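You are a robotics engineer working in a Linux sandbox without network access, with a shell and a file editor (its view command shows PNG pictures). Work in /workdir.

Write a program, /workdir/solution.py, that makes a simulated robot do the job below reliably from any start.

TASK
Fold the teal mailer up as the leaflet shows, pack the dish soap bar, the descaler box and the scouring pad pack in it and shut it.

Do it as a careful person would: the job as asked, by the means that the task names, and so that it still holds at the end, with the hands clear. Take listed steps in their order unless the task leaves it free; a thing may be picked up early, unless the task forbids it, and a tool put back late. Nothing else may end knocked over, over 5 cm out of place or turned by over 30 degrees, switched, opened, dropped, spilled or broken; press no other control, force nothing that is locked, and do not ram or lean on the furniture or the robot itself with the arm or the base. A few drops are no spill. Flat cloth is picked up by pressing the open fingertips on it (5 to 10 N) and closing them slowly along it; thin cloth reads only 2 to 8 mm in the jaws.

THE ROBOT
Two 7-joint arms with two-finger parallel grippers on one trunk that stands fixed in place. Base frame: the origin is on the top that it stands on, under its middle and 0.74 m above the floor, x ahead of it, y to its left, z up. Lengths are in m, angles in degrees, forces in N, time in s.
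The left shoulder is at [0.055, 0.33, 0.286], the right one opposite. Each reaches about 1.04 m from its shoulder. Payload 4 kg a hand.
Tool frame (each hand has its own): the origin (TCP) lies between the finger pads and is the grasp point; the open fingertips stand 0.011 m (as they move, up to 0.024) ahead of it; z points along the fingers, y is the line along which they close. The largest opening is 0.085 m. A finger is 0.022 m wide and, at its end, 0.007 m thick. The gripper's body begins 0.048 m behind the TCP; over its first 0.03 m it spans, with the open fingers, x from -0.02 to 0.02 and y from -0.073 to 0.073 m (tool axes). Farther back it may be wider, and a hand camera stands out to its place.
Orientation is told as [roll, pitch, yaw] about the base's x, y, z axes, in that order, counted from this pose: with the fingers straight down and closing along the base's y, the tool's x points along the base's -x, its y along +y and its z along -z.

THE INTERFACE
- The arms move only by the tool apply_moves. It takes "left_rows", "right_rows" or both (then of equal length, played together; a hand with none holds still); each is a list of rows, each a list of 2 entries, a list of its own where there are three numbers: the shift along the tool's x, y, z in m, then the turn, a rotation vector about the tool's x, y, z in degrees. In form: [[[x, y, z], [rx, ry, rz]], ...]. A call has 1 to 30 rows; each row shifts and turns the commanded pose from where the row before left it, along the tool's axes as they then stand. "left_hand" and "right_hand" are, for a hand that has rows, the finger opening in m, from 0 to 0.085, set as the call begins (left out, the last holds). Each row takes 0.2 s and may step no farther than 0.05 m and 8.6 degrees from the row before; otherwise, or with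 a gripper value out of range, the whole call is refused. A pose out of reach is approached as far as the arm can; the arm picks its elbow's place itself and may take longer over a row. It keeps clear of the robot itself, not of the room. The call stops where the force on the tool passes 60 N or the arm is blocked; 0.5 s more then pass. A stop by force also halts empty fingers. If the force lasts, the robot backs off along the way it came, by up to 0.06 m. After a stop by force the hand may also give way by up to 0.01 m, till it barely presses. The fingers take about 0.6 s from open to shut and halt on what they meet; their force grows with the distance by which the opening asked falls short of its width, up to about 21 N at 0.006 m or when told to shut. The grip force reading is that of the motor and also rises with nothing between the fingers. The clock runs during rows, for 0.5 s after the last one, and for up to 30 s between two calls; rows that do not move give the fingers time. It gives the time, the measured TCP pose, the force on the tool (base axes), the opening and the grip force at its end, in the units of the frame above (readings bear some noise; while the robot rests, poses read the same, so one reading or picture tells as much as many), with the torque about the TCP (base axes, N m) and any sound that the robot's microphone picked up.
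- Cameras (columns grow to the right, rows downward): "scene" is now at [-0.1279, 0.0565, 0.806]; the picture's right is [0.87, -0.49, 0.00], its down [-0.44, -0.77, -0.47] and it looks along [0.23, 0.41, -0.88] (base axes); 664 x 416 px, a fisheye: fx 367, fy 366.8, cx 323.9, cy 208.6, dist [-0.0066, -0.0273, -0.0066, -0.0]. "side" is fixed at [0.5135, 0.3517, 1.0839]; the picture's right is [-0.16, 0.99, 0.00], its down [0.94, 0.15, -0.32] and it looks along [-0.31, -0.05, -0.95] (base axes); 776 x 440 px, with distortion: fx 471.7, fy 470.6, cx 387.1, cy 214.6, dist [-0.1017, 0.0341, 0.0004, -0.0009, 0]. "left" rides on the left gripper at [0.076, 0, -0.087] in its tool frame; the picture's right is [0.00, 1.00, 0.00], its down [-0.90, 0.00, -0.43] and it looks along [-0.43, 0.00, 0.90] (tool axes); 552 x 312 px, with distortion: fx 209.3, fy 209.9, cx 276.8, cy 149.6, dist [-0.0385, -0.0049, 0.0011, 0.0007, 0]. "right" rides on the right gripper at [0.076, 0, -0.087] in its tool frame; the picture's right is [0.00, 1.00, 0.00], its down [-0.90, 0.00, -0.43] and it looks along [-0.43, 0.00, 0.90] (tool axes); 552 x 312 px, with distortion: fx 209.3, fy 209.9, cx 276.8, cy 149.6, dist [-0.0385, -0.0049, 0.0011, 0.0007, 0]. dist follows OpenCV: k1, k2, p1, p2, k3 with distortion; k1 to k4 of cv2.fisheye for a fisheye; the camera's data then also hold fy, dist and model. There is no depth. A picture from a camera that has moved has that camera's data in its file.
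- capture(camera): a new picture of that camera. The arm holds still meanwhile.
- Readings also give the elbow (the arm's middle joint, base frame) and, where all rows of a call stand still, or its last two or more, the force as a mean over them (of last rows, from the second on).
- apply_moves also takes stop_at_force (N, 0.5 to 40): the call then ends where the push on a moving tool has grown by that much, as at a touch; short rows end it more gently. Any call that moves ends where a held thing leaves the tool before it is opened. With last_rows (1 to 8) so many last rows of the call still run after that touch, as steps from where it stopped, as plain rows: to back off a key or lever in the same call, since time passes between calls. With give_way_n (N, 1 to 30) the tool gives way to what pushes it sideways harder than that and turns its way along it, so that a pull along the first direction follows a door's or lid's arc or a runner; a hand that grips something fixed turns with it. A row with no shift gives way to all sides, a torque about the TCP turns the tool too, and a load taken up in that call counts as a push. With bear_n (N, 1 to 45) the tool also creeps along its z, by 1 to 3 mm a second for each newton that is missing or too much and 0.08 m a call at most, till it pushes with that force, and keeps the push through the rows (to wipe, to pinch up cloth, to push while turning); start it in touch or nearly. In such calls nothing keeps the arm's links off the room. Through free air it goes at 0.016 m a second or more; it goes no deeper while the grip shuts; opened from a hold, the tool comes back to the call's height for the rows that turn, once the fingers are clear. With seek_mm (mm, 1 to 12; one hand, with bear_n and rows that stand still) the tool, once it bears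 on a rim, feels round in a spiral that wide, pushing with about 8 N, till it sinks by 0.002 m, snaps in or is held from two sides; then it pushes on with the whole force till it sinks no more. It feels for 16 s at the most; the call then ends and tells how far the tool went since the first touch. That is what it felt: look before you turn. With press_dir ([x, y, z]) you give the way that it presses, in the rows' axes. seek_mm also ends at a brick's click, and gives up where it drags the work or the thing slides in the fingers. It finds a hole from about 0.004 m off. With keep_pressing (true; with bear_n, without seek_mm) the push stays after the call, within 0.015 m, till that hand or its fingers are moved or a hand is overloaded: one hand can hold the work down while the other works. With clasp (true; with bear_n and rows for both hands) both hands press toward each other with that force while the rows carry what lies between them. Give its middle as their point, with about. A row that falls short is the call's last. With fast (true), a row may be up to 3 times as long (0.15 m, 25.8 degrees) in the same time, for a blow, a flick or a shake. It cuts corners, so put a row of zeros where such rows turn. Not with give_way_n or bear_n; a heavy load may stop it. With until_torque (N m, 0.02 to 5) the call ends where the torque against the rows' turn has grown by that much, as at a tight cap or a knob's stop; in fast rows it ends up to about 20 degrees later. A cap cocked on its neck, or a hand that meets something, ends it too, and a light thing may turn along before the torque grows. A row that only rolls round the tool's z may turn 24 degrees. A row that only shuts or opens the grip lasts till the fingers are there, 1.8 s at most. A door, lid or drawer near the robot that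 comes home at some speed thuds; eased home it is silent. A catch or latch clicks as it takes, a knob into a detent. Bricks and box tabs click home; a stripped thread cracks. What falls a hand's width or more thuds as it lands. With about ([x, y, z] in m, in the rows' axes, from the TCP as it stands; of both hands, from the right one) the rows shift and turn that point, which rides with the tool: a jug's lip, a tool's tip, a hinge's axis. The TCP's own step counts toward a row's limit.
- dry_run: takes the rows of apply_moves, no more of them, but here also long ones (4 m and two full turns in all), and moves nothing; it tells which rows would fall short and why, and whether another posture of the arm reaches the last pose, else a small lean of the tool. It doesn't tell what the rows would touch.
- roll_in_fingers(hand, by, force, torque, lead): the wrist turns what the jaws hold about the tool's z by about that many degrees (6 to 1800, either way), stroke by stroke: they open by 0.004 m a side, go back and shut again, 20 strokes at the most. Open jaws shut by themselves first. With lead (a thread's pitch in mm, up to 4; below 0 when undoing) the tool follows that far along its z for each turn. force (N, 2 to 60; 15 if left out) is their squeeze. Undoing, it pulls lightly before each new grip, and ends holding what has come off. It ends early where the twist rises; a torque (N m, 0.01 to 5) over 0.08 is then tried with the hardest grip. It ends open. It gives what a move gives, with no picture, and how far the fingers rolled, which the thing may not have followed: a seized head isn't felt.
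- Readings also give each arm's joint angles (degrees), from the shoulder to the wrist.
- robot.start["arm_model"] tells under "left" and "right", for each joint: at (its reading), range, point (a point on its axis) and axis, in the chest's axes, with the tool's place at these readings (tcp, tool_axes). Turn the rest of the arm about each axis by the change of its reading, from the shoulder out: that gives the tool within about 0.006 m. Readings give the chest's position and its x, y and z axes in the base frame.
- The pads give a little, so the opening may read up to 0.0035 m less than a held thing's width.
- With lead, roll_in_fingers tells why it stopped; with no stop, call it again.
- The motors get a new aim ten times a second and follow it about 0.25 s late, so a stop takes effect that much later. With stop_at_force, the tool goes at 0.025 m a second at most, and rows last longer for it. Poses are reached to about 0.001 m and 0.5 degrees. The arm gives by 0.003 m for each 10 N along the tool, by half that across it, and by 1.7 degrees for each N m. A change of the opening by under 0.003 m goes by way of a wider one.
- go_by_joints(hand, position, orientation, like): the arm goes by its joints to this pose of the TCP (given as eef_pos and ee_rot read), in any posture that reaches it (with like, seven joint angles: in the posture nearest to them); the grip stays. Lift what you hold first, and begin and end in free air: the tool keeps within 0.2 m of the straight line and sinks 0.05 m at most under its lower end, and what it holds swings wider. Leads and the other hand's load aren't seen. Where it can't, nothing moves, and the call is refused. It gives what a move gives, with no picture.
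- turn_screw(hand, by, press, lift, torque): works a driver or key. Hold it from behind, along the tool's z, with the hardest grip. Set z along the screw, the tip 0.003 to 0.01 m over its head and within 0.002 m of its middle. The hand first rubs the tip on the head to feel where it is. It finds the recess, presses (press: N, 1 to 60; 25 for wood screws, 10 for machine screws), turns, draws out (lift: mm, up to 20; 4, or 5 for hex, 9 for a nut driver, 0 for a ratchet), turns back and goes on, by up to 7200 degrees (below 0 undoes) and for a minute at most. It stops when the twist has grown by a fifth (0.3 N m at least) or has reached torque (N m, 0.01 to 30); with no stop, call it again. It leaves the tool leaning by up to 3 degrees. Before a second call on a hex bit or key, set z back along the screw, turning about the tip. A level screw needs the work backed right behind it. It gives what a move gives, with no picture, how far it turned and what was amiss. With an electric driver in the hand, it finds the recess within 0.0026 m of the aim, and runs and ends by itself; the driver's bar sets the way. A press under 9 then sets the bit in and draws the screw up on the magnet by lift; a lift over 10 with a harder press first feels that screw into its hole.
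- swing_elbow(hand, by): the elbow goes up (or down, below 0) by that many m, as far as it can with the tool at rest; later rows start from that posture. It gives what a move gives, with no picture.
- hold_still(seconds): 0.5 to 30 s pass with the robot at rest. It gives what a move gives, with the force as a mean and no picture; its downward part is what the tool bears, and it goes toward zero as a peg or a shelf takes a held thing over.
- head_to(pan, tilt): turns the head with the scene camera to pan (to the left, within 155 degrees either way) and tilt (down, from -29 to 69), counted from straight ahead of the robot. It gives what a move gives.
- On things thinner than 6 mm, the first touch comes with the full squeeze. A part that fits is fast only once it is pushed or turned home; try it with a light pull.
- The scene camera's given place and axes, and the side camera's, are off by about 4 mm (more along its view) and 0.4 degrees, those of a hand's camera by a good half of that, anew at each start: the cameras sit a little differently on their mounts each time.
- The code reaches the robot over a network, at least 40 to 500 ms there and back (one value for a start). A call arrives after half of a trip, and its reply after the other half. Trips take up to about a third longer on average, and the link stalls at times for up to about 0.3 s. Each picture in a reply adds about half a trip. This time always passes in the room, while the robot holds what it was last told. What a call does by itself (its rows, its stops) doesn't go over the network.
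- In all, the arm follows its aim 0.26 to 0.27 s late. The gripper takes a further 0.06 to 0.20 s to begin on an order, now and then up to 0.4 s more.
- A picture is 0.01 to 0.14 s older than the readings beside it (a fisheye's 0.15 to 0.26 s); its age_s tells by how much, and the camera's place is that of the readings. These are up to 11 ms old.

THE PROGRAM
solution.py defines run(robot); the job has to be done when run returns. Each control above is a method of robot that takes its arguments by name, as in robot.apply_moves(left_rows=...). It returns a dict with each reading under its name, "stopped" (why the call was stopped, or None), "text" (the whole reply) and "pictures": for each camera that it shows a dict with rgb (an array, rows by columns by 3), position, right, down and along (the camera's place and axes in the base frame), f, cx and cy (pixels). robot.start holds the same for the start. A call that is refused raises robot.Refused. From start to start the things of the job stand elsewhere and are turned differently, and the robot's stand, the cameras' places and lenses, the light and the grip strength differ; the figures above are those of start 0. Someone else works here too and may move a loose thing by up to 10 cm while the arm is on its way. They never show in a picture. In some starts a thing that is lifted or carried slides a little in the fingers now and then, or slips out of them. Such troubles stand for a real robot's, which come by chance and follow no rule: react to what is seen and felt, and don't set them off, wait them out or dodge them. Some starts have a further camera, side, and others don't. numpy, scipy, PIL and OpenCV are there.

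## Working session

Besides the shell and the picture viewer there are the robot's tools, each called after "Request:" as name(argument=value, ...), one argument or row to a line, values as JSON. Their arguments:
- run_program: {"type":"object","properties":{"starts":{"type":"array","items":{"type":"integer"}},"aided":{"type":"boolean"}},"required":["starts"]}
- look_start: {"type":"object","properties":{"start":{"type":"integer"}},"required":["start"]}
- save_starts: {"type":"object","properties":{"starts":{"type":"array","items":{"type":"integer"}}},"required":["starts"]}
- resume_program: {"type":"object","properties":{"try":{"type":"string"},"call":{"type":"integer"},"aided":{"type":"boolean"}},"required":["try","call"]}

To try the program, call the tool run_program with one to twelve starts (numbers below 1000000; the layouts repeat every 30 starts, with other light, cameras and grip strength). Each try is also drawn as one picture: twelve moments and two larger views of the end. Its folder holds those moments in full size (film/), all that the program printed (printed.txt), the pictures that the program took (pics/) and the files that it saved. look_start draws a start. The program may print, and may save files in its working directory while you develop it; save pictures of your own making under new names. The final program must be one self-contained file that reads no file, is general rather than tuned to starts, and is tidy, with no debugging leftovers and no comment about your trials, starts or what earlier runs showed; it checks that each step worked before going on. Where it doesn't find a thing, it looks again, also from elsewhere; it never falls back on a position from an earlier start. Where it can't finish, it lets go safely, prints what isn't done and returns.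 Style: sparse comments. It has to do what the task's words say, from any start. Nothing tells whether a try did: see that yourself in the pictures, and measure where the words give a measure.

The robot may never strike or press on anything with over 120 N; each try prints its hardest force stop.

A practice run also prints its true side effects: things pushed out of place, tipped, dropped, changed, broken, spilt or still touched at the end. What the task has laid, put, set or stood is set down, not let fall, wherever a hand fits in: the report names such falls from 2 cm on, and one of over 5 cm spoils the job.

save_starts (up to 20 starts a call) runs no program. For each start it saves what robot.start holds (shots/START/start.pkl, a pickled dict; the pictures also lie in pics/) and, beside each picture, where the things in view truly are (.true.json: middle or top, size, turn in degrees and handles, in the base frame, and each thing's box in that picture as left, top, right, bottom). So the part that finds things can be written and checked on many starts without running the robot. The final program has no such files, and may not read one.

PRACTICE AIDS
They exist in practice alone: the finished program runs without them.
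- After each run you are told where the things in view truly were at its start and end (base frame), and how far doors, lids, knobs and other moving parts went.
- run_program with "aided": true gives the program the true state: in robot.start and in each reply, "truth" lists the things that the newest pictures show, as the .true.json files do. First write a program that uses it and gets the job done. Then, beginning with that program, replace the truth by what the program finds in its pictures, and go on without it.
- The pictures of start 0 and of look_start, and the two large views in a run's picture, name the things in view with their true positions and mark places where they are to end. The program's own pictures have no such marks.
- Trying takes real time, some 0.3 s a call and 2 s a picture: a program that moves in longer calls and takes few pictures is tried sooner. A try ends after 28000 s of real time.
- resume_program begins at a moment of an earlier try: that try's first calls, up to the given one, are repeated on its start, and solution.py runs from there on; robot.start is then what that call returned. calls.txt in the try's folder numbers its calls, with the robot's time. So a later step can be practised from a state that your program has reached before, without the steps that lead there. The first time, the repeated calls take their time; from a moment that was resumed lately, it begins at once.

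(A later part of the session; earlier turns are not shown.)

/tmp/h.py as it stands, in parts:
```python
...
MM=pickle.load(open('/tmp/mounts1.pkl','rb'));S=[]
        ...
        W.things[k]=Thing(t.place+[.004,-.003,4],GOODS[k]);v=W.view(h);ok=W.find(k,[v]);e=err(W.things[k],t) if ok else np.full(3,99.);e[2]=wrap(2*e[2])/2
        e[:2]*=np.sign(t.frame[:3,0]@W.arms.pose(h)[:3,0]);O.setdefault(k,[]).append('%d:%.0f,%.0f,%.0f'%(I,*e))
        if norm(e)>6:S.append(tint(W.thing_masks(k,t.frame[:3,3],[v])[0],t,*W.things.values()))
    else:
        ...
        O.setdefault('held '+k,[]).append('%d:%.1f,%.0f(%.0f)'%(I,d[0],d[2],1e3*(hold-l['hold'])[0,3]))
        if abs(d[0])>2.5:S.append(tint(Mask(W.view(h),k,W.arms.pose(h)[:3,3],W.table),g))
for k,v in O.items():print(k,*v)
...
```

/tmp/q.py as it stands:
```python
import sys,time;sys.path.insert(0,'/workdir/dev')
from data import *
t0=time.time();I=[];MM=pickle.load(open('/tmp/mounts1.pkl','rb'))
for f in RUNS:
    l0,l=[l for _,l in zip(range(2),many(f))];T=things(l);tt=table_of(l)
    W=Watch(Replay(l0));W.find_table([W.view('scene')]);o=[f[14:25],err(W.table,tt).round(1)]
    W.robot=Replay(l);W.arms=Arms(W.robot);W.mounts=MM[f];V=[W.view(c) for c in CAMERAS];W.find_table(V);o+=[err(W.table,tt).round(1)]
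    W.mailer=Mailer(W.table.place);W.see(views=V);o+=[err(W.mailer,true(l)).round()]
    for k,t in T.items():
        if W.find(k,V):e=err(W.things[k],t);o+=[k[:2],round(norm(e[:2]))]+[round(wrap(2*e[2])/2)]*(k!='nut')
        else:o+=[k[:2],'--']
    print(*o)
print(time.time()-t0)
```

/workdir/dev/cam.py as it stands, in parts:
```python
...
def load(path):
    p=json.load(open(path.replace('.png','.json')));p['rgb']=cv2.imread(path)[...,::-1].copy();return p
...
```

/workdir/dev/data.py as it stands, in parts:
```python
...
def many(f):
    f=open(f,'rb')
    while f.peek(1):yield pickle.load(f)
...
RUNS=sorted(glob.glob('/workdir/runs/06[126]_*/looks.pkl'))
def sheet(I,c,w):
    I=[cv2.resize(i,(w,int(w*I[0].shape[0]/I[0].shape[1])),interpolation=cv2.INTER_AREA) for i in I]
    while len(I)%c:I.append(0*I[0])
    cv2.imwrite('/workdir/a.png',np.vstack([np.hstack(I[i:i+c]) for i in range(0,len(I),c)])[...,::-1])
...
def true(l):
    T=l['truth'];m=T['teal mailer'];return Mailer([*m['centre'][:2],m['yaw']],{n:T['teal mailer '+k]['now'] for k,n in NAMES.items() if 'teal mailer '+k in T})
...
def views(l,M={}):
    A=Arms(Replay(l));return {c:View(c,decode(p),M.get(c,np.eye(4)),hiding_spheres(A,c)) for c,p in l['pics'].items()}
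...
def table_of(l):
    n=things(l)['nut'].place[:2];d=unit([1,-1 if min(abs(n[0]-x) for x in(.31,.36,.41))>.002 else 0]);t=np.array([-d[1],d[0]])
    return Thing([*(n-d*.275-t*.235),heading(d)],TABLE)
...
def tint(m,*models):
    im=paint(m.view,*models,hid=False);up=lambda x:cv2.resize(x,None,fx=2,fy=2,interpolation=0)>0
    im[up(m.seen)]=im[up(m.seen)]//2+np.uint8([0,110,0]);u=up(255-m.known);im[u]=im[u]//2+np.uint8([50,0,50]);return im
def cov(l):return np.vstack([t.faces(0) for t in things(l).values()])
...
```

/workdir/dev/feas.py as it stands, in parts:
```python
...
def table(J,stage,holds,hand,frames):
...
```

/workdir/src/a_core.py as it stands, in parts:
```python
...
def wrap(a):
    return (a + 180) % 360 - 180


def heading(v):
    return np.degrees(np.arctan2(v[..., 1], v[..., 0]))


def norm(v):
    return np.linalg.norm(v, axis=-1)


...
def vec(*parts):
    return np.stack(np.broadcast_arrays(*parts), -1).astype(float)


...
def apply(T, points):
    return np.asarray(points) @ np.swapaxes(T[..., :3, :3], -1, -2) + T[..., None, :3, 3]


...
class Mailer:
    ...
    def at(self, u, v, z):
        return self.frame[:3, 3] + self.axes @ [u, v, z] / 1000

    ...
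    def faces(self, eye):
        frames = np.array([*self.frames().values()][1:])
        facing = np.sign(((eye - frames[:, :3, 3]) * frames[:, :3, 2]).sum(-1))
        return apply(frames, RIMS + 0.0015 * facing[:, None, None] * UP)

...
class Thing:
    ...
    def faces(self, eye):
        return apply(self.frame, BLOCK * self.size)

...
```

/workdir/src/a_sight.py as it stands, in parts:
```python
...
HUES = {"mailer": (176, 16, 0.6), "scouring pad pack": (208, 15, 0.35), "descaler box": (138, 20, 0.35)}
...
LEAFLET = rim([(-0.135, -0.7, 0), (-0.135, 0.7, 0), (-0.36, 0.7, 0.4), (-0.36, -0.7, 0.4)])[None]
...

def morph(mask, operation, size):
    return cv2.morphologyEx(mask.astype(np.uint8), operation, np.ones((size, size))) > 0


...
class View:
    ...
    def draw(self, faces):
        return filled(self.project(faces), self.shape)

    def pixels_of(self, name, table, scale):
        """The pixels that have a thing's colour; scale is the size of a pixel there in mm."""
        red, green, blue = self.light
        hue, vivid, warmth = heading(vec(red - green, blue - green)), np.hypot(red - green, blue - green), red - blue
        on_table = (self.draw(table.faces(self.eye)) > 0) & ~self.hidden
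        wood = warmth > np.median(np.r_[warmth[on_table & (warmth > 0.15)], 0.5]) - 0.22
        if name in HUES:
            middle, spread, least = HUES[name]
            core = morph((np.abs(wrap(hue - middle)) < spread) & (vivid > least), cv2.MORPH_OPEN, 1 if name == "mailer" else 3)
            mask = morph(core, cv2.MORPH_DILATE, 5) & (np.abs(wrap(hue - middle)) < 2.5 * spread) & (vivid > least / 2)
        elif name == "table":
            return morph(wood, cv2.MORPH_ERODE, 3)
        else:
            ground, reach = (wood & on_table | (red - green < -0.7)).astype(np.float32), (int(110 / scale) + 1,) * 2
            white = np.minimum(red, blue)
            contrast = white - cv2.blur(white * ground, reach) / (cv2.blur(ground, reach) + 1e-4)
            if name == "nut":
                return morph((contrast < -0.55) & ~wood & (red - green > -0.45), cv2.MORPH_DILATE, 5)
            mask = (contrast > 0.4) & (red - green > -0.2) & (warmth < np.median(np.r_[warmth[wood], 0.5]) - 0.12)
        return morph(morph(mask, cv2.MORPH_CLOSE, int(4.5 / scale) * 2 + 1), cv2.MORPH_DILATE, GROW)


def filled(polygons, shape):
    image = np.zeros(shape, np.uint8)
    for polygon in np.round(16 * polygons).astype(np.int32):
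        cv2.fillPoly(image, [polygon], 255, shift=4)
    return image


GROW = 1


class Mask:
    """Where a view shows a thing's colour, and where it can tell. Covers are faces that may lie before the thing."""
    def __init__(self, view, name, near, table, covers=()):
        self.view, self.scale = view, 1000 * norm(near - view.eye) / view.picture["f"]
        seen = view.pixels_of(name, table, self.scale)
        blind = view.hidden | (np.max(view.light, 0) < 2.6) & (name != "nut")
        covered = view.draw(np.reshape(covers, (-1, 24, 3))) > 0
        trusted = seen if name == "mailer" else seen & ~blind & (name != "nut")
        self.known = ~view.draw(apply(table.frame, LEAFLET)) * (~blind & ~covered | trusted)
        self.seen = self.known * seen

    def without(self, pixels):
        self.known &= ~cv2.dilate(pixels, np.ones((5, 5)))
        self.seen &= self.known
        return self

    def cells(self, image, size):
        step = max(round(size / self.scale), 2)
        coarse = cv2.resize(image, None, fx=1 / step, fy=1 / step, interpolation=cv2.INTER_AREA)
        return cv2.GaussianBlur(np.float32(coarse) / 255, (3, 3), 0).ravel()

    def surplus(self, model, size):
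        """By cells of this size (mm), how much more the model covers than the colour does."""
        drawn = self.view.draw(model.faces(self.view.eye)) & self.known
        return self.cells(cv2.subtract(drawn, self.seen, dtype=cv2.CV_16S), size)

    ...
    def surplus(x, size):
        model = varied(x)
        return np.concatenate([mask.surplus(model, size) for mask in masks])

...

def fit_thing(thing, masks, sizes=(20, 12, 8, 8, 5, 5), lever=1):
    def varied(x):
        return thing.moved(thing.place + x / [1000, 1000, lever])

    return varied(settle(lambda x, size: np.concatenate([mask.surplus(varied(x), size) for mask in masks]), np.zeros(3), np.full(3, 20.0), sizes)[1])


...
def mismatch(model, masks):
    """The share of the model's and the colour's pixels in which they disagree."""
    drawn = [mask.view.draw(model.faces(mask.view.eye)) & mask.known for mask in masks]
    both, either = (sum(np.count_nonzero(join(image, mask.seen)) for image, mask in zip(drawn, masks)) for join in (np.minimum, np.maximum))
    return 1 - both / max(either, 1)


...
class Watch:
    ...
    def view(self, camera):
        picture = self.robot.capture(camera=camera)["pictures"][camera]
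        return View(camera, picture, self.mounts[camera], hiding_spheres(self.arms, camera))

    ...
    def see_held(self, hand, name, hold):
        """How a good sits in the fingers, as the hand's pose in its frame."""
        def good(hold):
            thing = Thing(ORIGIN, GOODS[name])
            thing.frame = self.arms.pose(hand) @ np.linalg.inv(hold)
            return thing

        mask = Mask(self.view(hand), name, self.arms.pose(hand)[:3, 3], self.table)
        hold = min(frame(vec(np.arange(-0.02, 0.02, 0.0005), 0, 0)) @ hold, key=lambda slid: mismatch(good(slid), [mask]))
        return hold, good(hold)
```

View /workdir/a.png

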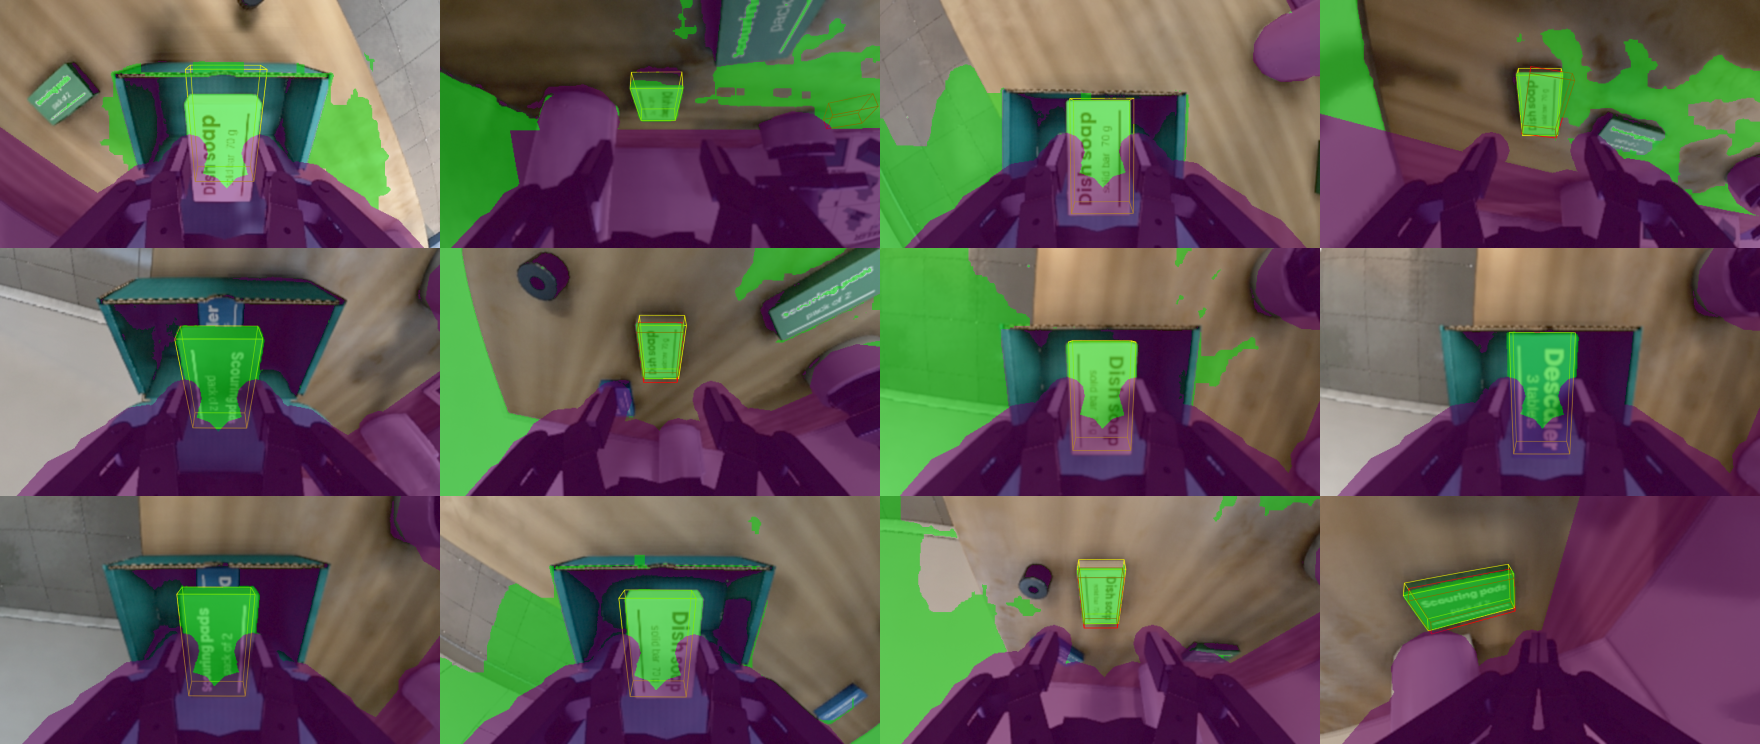

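```bash
cd /workdir && python3 - <<'E'
s=open('/workdir/src/a_sight.py').read()
a=s.index('        else:\n            ground, reach');b=s.index('def filled')
s=s[:a]+'''        elif name == "nut":
            dark = morph(green, cv2.MORPH_BLACKHAT, 70 / scale) > 0.55
            return morph(dark & ~wood & (red - green > -0.45), cv2.MORPH_DILATE, 5)
        else:
            white = morph(morph(np.minimum(red, blue), cv2.MORPH_CLOSE, 5 / scale), cv2.MORPH_TOPHAT, 85 / scale)
            mask = (white > np.maximum(morph(white, cv2.MORPH_DILATE, 17 / scale) - 0.4, 0.35)) & (red - green > -0.2)
            mask &= warmth < np.median(np.r_[warmth[wood], 0.5]) - 0.12
        return morph(mask, cv2.MORPH_CLOSE, 9 / scale)


'''+s[b:]
s=s.replace('''def morph(mask, operation, size):
    return cv2.morphologyEx(mask.astype(np.uint8), operation, np.ones((size, size))) > 0
''','''def morph(image, operation, size):
    return cv2.morphologyEx(np.float32(image), operation, np.ones((int(size) | 1,) * 2)).astype(image.dtype)
''')
s=s.replace('GROW = 1\n\n\n','')
s=s.replace('''        drawn = self.view.draw(model.faces(self.view.eye)) & self.known
        return self.cells(cv2.subtract(drawn, self.seen''','''        faces = model.faces(self.view.eye)
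        drawn = self.view.draw(faces) & self.known
        if isinstance(model, Thing):  # its sides may be too dark to show the colour
            drawn &= self.view.draw(faces[:1]) | self.seen
        return self.cells(cv2.subtract(drawn, self.seen''')
s=s.replace("key=lambda slid: mismatch(good(slid), [mask]))","key=lambda slid: norm(mask.surplus(good(slid), 1)))")
open('/workdir/src/a_sight.py','w').write(s)
E
sed -i 's/if abs(d\[0\])>2.5/if abs(d[0])>4/; s/if norm(e)>6/if norm(e)>3.5 and k[1]=="i"/' /tmp/h.py; python3 /tmp/h.py;  python3 /tmp/q.py | sed 's/  */ /g' | cut -d' ' -f1,5- | sed 's/^...._*start//'
```

```text
dish soap bar 2:-2,-0,-1 3:-2,2,2 4:-0,-1,2 4:0,-1,6 4:1,-0,6 4:1,-1,5 4:1,-0,5 11:0,0,1 12:0,2,0 12:3,-2,-8 12:2,-0,-1 14:-6,1,-0 19:1,1,-0 19:1,1,1 19:1,1,1 21:4,2,-1 23:2,-1,0 24:4,0,-1 24:1,2,1 25:-3,2,-2 25:2,1,-1 28:-5,-5,1 28:-1,-1,-1 28:4,-3,0 29:-1,0,0 31:-1,-0,-0
held dish soap bar 2:3.4,9(3) 3:-2.3,9(-2) 12:-0.5,9(-1) 21:-1.9,9(-1) 23:-3.0,9(-4) 24:-1.2,9(-2) 25:-0.6,9(1) 28:-4.3,10(-4) 29:-0.9,9(-1) 31:2.3,8(2)
descaler box 2:1,-1,1 3:-1,1,1 11:1,2,-0 12:-0,-2,-0 21:-0,-1,-0 23:1,0,0 23:0,-0,-0 24:-0,-2,0 25:4,0,-0 25:3,-0,0 28:1,-1,0 29:1,-1,-0 29:0,-0,0 30:-1,1,0 31:1,2,-0
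held descaler box 2:-2.7,8(-1) 3:-2.2,8(-3) 12:-1.9,9(-1) 21:-3.1,8(-2) 23:-2.0,7(-1) 24:-3.9,8(-4) 25:-2.9,9(-2) 28:-3.2,9(-3) 29:-2.3,7(-2) 31:-1.5,9(-0)
scouring pad pack 2:-0,-2,-0 3:0,2,0 4:3,0,-0 4:5,0,1 9:3,3,0 11:3,2,0 12:-0,-1,-0 21:2,2,-0 23:3,-0,-0 24:2,1,0 24:2,0,0 25:3,-2,0 28:4,-4,-0 29:0,1,1 29:-0,-0,-0 30:0,1,1 30:-0,0,0 31:1,1,-0
held scouring pad pack 2:-4.8,8(-5) 3:-3.3,7(-2) 12:-2.2,8(-3) 21:-1.6,8(-2) 23:-4.8,7(-5) 24:-1.7,9(-0) 25:-6.3,9(-5) 28:-4.7,9(-4) 29:-2.0,7(-2) 31:-0.5,9(-1)
30 ] [ 3.3 -8.3 0.4] [-1. -1. -0.] di 1 0 de 5 -1 sc 1 -9 nu 3
33 [-0.4 -4.8 -0.1] [ 0. 1. -0.] di 1 -1 de 3 -1 sc 4 -2 nu 0
34 [-0.7 -7. 0.3] [0. 2. 0.] di 2 0 de 3 1 sc 2 0 nu 4
39 0.4] [ 1.1 -5.9 -1. ] [2. 1. 0.] di 9 0 de 8 -1 sc 4 -1 nu 4
49 [ 9.2 1.6 -0. ] [-1. -2. 0.] di 3 0 de 4 -2 sc 4 -1 nu 7
51 0.2] [ 2.1 -3.5 0.1] [-0. -1. 1.] di 2 -3 de 0 0 sc 1 -2 nu 1
55 [ 4.3 -1.7 -0.2] [-0. -1. 1.] di 3 -8 de 2 1 sc 1 0 nu 4
59 ] [ 5.2 -8.6 0.3] [-0. -0. 0.] di 666 50 de 3 -1 sc 4 1 nu 1
61 [ 1.7 -2. 0.1] [ 1. -1. 0.] di 2 0 de 3 0 sc 1 0 nu 1
63 [-0.7 -1.7 0. ] [1. 1. 0.] di 2 -1 de 3 0 sc 5 1 nu 1
65 [ 1.6 -4.5 0.1] [0. 0. 0.] di 2 5 de 2 0 sc 2 2 nu 1
68 [-0.3 -4.7 -0.2] [ 2. -1. -0.] di 2 0 de 3 0 sc 3 -2 nu 4
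71 [ 2. -3.6 -0.1] [ 2. -3. -0.] di 2 11 de 2 0 sc 1 -1 nu 3
73 ] [ 3.7 -1.6 -0. ] [-4. -1. -0.] di 1 0 de 4 1 sc 3 2 nu 3
76 [-6.4 -0.1 -1. ] [ 3. -0. 0.] di 1 -11 de 3 1 sc 3 0 nu 3
79 [ 6.6 -5. 0.3] [ 1. -2. 1.] di 3 1 de 4 -2 sc 5 0 nu 4
81 -0. ] [ 4.4 -6.5 0.1] [-3. -2. 1.] di 2 -4 de 1 1 sc 2 0 nu 3
82 [2.9 2.3 0.1] [ 1. -1. -0.] di 2 -1 de 1 0 sc 2 1 nu 2
86 [ 3.8 -5.3 -0. ] [-2. -2. -0.] di 2 0 de 4 1 sc 2 -2 nu 2
89 [ 3.9 -7. 0. ] [-0. -1. 0.] di 4 0 de 2 -2 sc 3 1 nu 1
31 [ 3. -2.2 0.1] [ 1. -2. 0.] di 2 -1 de 2 1 sc 2 -1 nu 1
33 [-0.5 -4.9 -0.2] [-1. 0. -0.] di 2 0 de 2 0 sc 3 -1 nu 1
35 [ 4. -5.1 0.2] [-1. -1. 0.] di 2 1 de 1 1 sc 1 0 nu 1
38 [-6.6 -3.7 -1. ] [ 1. -0. -0.] di 1 -1 de 3 0 sc 2 -1 nu 2
43 [4.3 0.1 0. ] [-2. -2. 0.] di 3 -4 de 4 0 sc 2 1 nu 2
46 0.2] [ 2.8 -2.5 0.1] [ 3. -3. 0.] di 2 -7 de 5 0 sc 5 1 nu 5
49 [ 7.1 5. -0.3] [1. 0. 0.] di 4 2 de 3 -1 sc 4 0 nu 6
51 [ 3.6 -2.1 0.1] [ 2. -3. 0.] di 3 -2 de 3 -1 sc 2 0 nu 3
52 -0.3] [ 5.2 -6.6 0.3] [ 1. -4. -0.] di 3 -1 de 4 -1 sc 4 -1 nu 4
56 [ 7.5 31.8 -1.6] [-1. -1. -0.] di 3 -1 de 2 1 sc 4 -4 nu 5
59 [ 6.1 -4.4 0.1] [-0. -0. 0.] di 667 50 de 3 -2 sc 3 1 nu 0
60 [ 4. -3.6 0. ] [ 1. -2. -0.] di 3 1 de 5 -2 sc 5 -11 nu 4
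137.28003668785095
```

View /workdir/a.png

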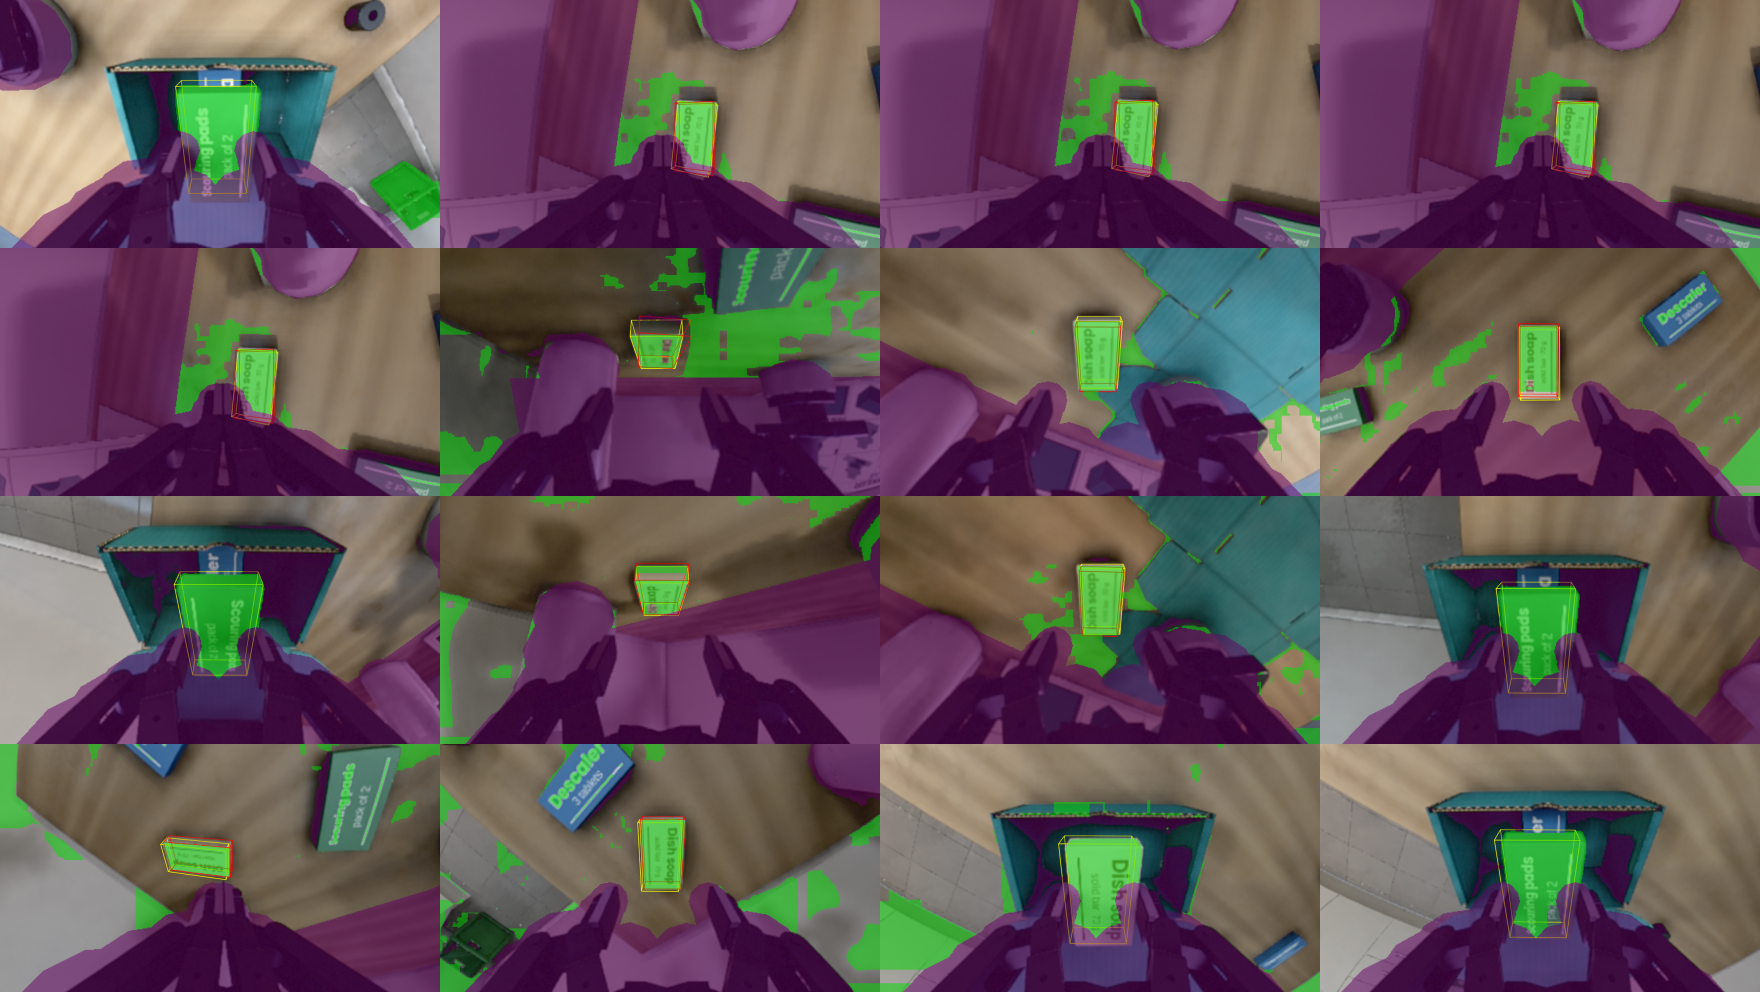

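```bash
cd /workdir && python3 - <<'E'
s=open('/workdir/src/a_sight.py').read()
a=s.index('        else:\n            white =');b=s.index('def filled')
s=s[:a]+'''        else:
            white = morph(np.minimum(red, blue), cv2.MORPH_CLOSE, 5 / scale)
            ground, reach = np.float32(wood & on_table | (red - green < -0.7)), (int(110 / scale) + 1,) * 2
            around = cv2.blur(np.maximum(white, blue - 0.3) * ground, reach) / (cv2.blur(ground, reach) + 1e-4)
            around = np.maximum(around, morph(white, cv2.MORPH_OPEN, 85 / scale))
            mask = (white > np.maximum(around + 0.35, morph(white * ~self.hidden, cv2.MORPH_DILATE, 40 / scale) - 0.55))
            mask &= (red - green > -0.2) & (warmth < np.median(np.r_[warmth[wood], 0.5]) - 0.12)
        return morph(mask, cv2.MORPH_CLOSE, 9 / scale)


'''+s[b:]
s=s.replace("drawn &= self.view.draw(faces[:1]) | self.seen","drawn &= self.view.draw(faces[:1]) | self.seen | 127")
open('/workdir/src/a_sight.py','w').write(s)
E
python3 /tmp/h.py
cat > /tmp/v.py <<'E'
import sys,time;sys.path.insert(0,'/workdir/dev')
from data import *
I=[];MM=pickle.load(open('/tmp/mounts1.pkl','rb'))
for i,k in ((30,'dish soap bar'),(29,'table'),(4,'table')):
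    f=RUNS[i];l0,l=[l for _,l in zip(range(2),many(f))];tt=table_of(l)
    I+=[cv2.resize(tint(Mask(v,k,true(l).at(0,0,0),tt),tt),(664,416),interpolation=3) for v in views(l,MM[f]).values()]
sheet(I,3,520)
E
python3 /tmp/v.py
```

```text
dish soap bar 2:-5,-0,2 3:-3,2,-0 4:0,-0,-1 4:1,-0,1 4:1,1,-2 4:1,-0,-0 4:1,0,-1 11:-2,1,1 12:-0,-3,2 12:44,-103,-42 12:-2,-1,-2 14:-4,2,-0 19:1,1,0 19:1,1,1 19:0,2,-1 21:1,2,0 23:-1,-0,-1 24:5,284,-27 24:-5,2,0 25:-0,2,0 25:2,1,-0 28:-5,-1,3 28:-3,-1,-1 28:2,-3,0 29:-10,1,-1 31:-2,-0,0
held dish soap bar 2:0.9,9(0) 3:0.2,9(0) 12:9.5,9(9) 21:-1.9,9(-1) 23:-1.0,9(-2) 24:0.8,9(0) 25:-1.1,9(0) 28:-2.3,10(-2) 29:0.6,9(1) 31:6.3,8(6)
descaler box 2:0,-1,1 3:-1,1,-0 11:0,1,0 12:-0,-2,-0 21:-0,-1,0 23:0,0,0 23:0,-0,-0 24:-0,-2,1 25:1,1,0 25:3,-0,0 28:0,-1,0 29:1,-1,0 29:-0,-0,1 30:-1,1,0 31:1,2,-0
held descaler box 2:-0.7,8(1) 3:-2.2,8(-3) 12:-0.4,9(1) 21:0.4,8(1) 23:-1.5,7(-1) 24:-1.4,8(-2) 25:-2.9,9(-2) 28:-3.2,9(-3) 29:-0.8,7(-0) 31:0.5,9(2)
scouring pad pack 2:-0,-2,-0 3:-0,2,0 4:0,0,-0 4:1,1,0 9:2,3,-0 11:2,2,0 12:-0,-1,-0 21:2,2,-0 23:3,-0,-0 24:2,1,1 24:1,0,0 25:3,-2,0 28:3,-4,-0 29:0,-3,4 29:-1,-0,-0 30:0,0,0 30:-0,0,0 31:-0,1,-1
held scouring pad pack 2:-1.8,8(-2) 3:-1.3,7(-0) 12:0.8,8(0) 21:-1.6,8(-2) 23:-4.3,7(-4) 24:-0.2,9(1) 25:-2.8,9(-2) 28:-3.7,9(-3) 29:-1.0,7(-1) 31:0.5,9(0)
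```

View /workdir/a.png

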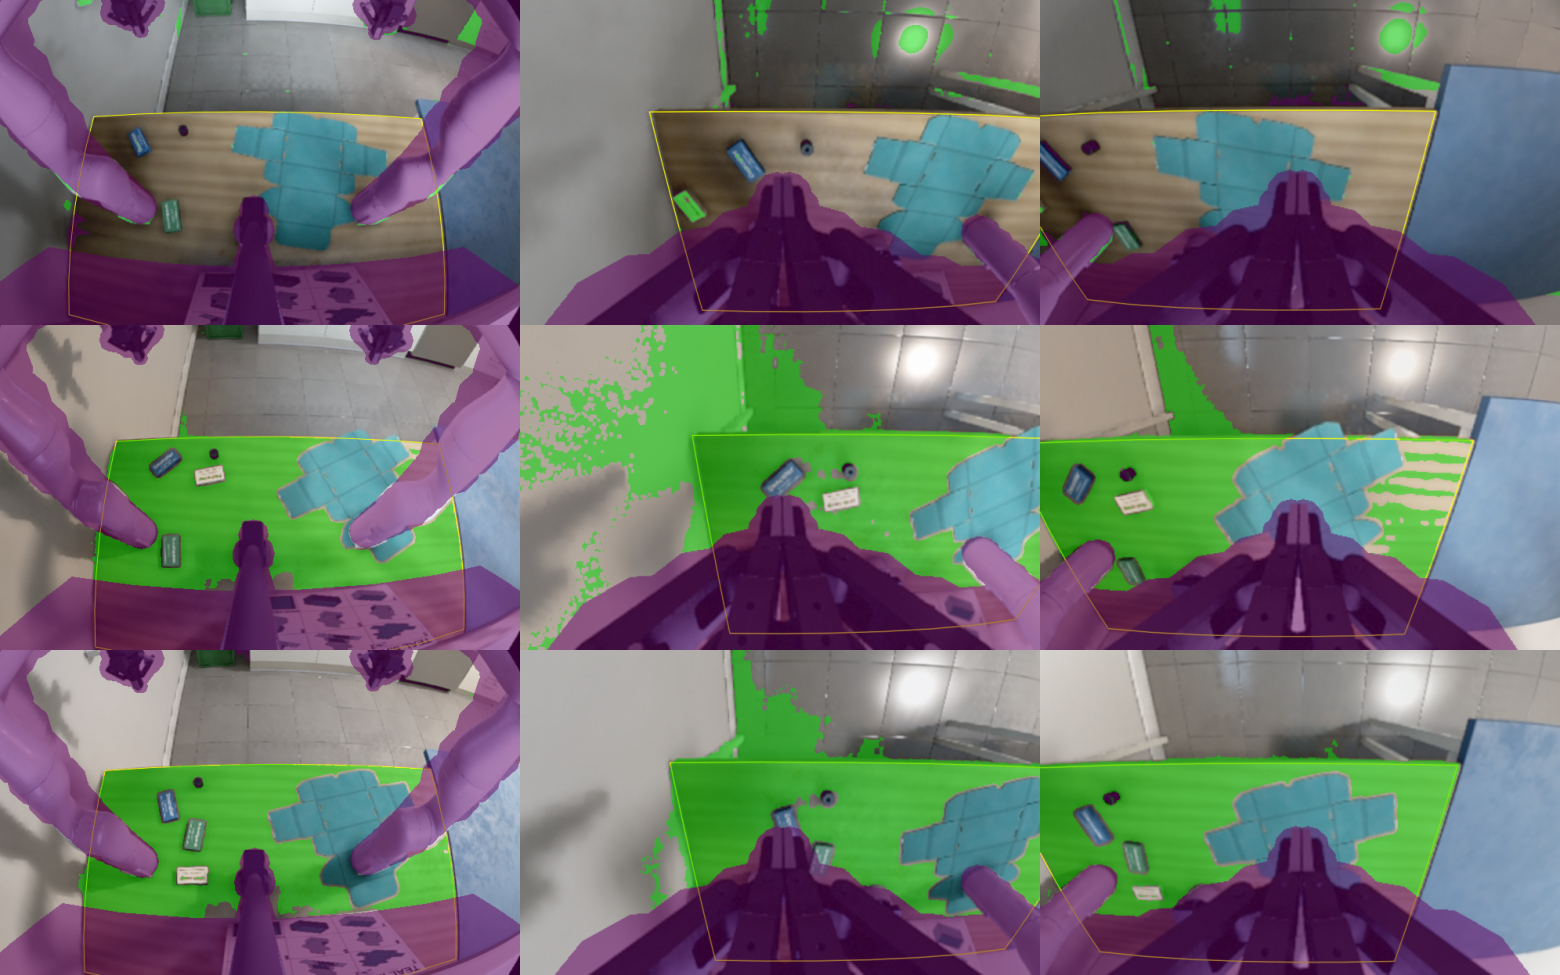

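```bash
cd /workdir && python3 - <<'E'
s=open('/workdir/src/a_sight.py').read()
a=s.index('    def pixels_of');b=s.index('def filled')
s=s[:a]+'''    def likeness(self, name, table, scale):
        """From 0 to 1, how far each pixel has a thing's colour; scale is the size of a pixel there in mm."""
        red, green, blue = self.light
        if name in HUES:
            middle, spread, least = HUES[name]
            off, vivid = np.abs(wrap(heading(vec(red - green, blue - green)) - middle)), np.hypot(red - green, blue - green)
            core = morph((off < spread) & (vivid > least), cv2.MORPH_OPEN, 1 if name == "mailer" else 3)
            return morph(morph(core, cv2.MORPH_DILATE, 5) & (off < 2.5 * spread) & (vivid > least / 2), cv2.MORPH_CLOSE, 9 / scale)
        warmth, top = red - blue, self.draw(table.faces(self.eye)) > 0
        usual = np.median(np.r_[warmth[top & ~self.hidden & (warmth > 0.15)], 0.5])
        wood = warmth > usual - 0.22
        if name == "table":
            return warmth > (usual + np.median(warmth[~top & ~self.hidden & (np.abs(warmth) < usual - 0.15)])) / 2
        if name == "nut":
            return morph((morph(green, cv2.MORPH_BLACKHAT, 70 / scale) > 0.55) & ~wood & (red - green > -0.45), cv2.MORPH_DILATE, 5)
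        white = morph(np.minimum(red, blue), cv2.MORPH_CLOSE, 7 / scale)
        ground, reach = np.float32(wood & top & ~self.hidden | (red - green < -0.7)), (int(110 / scale) + 1,) * 2
        around = cv2.blur(np.maximum(white, blue - 0.6) * ground, reach) / (cv2.blur(ground, reach) + 1e-4)
        bright = np.interp(white - np.maximum(around, morph(white, cv2.MORPH_OPEN, 85 / scale)), [0.1, 0.55], [0, 1])
        return morph(bright * np.interp(usual - warmth, [0.03, 0.15], [0, 1]) * (red - green > -0.2), cv2.MORPH_CLOSE, 9 / scale)


'''+s[b:]
a=s.index('        seen = view.pixels_of');b=s.index('    def without')
s=s[:a]+'''        seen = view.likeness(name, table, self.scale)
        blind = view.hidden | (np.max(view.light, 0) < 2.6) & (name != "nut")
        covered = view.draw(np.reshape(covers, (-1, 24, 3))) > 0
        trusted = (seen > 0.5) & (~blind | (name == "mailer")) & (name != "nut")
        self.known = ~view.draw(apply(table.frame, LEAFLET)) * (~blind & ~covered | trusted)
        self.seen = np.uint8(self.known * seen)

'''+s[b:]
s=s.replace("drawn &= self.view.draw(faces[:1]) | self.seen | 127","drawn &= self.view.draw(faces[:1]) | np.maximum(self.seen, 150)")
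open('/workdir/src/a_sight.py','w').write(s)
s=open('/workdir/dev/data.py').read()
s=s.replace("im[up(m.seen)]=im[up(m.seen)]//2+np.uint8([0,110,0]);","a=cv2.resize(m.seen,None,fx=2,fy=2)[...,None]/510;im=np.uint8(im*(1-a)+a*[0,220,0]);")
open('/workdir/dev/data.py','w').write(s)
E
sed -i "s/append('%d:%.0f,%.0f,%.0f'%(I,\*e))/append('%d:%.0f,%.0f,%.0f'%(I,*e)+' (%.1f)'%evidence(t,W.thing_masks(k,t.frame[:3,3],[v])))/" /tmp/h.py; python3 /tmp/h.py
```

```text
dish soap bar 2:-4,0,1 (1.0) 3:-1,2,-0 (0.8) 4:1,-0,-0 (0.7) 4:1,0,-0 (0.7) 4:1,1,-1 (0.7) 4:1,-0,-0 (0.7) 4:2,-0,0 (0.7) 11:-3,0,-1 (1.0) 12:0,0,-0 (1.0) 12:-10,-0,-1 (1.0) 12:-0,-1,-0 (0.9) 14:-4,2,-1 (1.0) 19:0,1,1 (0.9) 19:1,1,0 (0.9) 19:0,1,1 (0.9) 21:1,2,-0 (0.9) 23:1,-9,-15 (1.0) 24:0,-1,1 (0.9) 24:-8,2,0 (0.9) 25:-1,1,-0 (1.0) 25:2,1,-0 (1.0) 28:-3,-2,1 (0.8) 28:1,-1,-0 (0.8) 28:3,-3,0 (0.8) 29:-6,1,-1 (1.0) 31:-3,-0,-0 (1.0)
held dish soap bar 2:0.4,9(-0) 3:-0.8,9(-1) 12:-0.5,9(-1) 21:-2.4,9(-1) 23:-2.0,9(-3) 24:-0.2,9(-1) 25:-2.6,9(-1) 28:-2.8,10(-2) 29:0.1,9(0) 31:1.3,8(1)
descaler box 2:0,-1,1 (0.9) 3:-1,1,-0 (1.0) 11:0,1,-0 (1.0) 12:-0,-2,-0 (0.9) 21:-0,-1,-0 (1.0) 23:1,0,0 (0.9) 23:0,-0,-0 (0.9) 24:-0,-2,1 (0.9) 25:0,0,0 (0.6) 25:3,-0,0 (0.9) 28:0,-1,0 (1.0) 29:0,-1,-0 (0.9) 29:0,-0,0 (0.9) 30:-1,1,0 (1.0) 31:0,2,-0 (0.9)
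held descaler box 2:-0.7,8(1) 3:-1.7,8(-3) 12:-0.4,9(1) 21:0.4,8(1) 23:-1.5,7(-1) 24:-1.4,8(-2) 25:-2.9,9(-2) 28:-3.2,9(-3) 29:-0.8,7(-0) 31:0.5,9(2)
scouring pad pack 2:-1,-2,-0 (1.0) 3:-0,2,0 (0.9) 4:0,0,-1 (1.0) 4:1,1,0 (0.9) 9:2,3,-0 (0.9) 11:1,2,-1 (0.9) 12:-0,-1,0 (1.0) 21:2,2,-0 (0.8) 23:3,-0,-0 (0.9) 24:1,1,0 (0.9) 24:0,0,0 (1.0) 25:3,-2,0 (0.9) 28:3,-4,-0 (0.8) 29:1,-3,0 (1.0) 29:-1,-0,-0 (1.0) 30:1,0,-1 (1.0) 30:-0,0,0 (1.0) 31:0,1,-0 (0.9)
held scouring pad pack 2:-1.8,8(-2) 3:-1.3,7(-0) 12:0.8,8(0) 21:-1.6,8(-2) 23:-4.3,7(-4) 24:-0.2,9(1) 25:-2.8,9(-2) 28:-3.7,9(-3) 29:-1.0,7(-1) 31:0.5,9(0)
```

View /workdir/a.png

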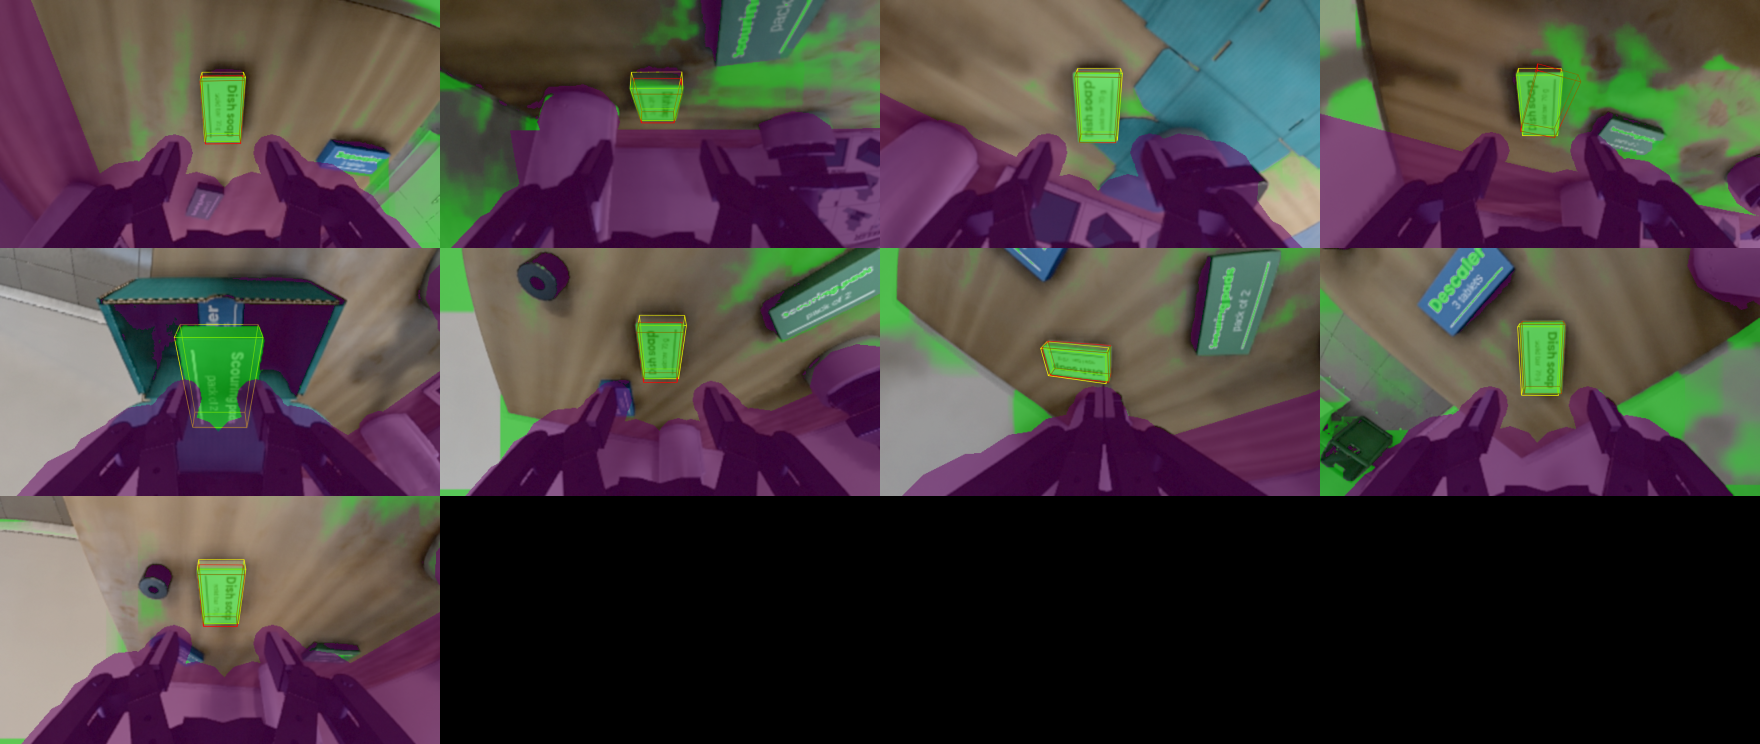

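```bash
cd /workdir && python3 - <<'E'
s=open('/workdir/src/a_sight.py').read()
s=s.replace("[0.1, 0.55], [0, 1])","[0.15, 0.65], [0, 1])")
s=s.replace("return morph(bright * np.interp(usual - warmth, [0.03, 0.15], [0, 1]) * (red - green > -0.2), cv2.MORPH_CLOSE, 9 / scale)","return bright * morph(np.interp(usual - warmth, [0.03, 0.15], [0, 1]) * (red - green > -0.2), cv2.MORPH_CLOSE, 9 / scale)")
s=s.replace("np.maximum(self.seen, 150)","np.maximum(self.seen, 130)").replace("sizes=(20, 12, 8, 8, 5, 5)","sizes=(12, 8, 8, 5, 5, 4, 4)")
open('/workdir/src/a_sight.py','w').write(s)
E
python3 /tmp/h.py | head -2
```

```text
dish soap bar 2:-3,-0,1 (1.0) 3:-1,2,0 (0.8) 4:1,-0,-1 (0.7) 4:1,0,-0 (0.7) 4:1,1,-0 (0.7) 4:1,-0,-1 (0.7) 4:2,-0,-1 (0.7) 11:-3,1,1 (1.0) 12:0,0,-1 (1.0) 12:-15,0,-1 (1.0) 12:-0,-1,0 (0.9) 14:-3,2,0 (1.0) 19:0,1,-0 (0.9) 19:1,1,0 (0.9) 19:0,1,0 (0.9) 21:1,2,-0 (0.9) 23:-1,-2,-3 (1.0) 24:1,0,1 (0.9) 24:-7,1,1 (0.9) 25:-1,1,1 (1.0) 25:2,1,0 (1.0) 28:-3,-3,0 (0.8) 28:0,-1,-0 (0.8) 28:2,-3,1 (0.8) 29:-5,1,-1 (1.0) 31:-3,-0,-0 (1.0)
held dish soap bar 2:0.4,9(-0) 3:-0.8,9(-1) 12:-0.5,9(-1) 21:-2.4,9(-1) 23:-2.0,9(-3) 24:-0.2,9(-1) 25:-2.6,9(-1) 28:-2.8,10(-2) 29:0.1,9(0) 31:1.3,8(1)
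```

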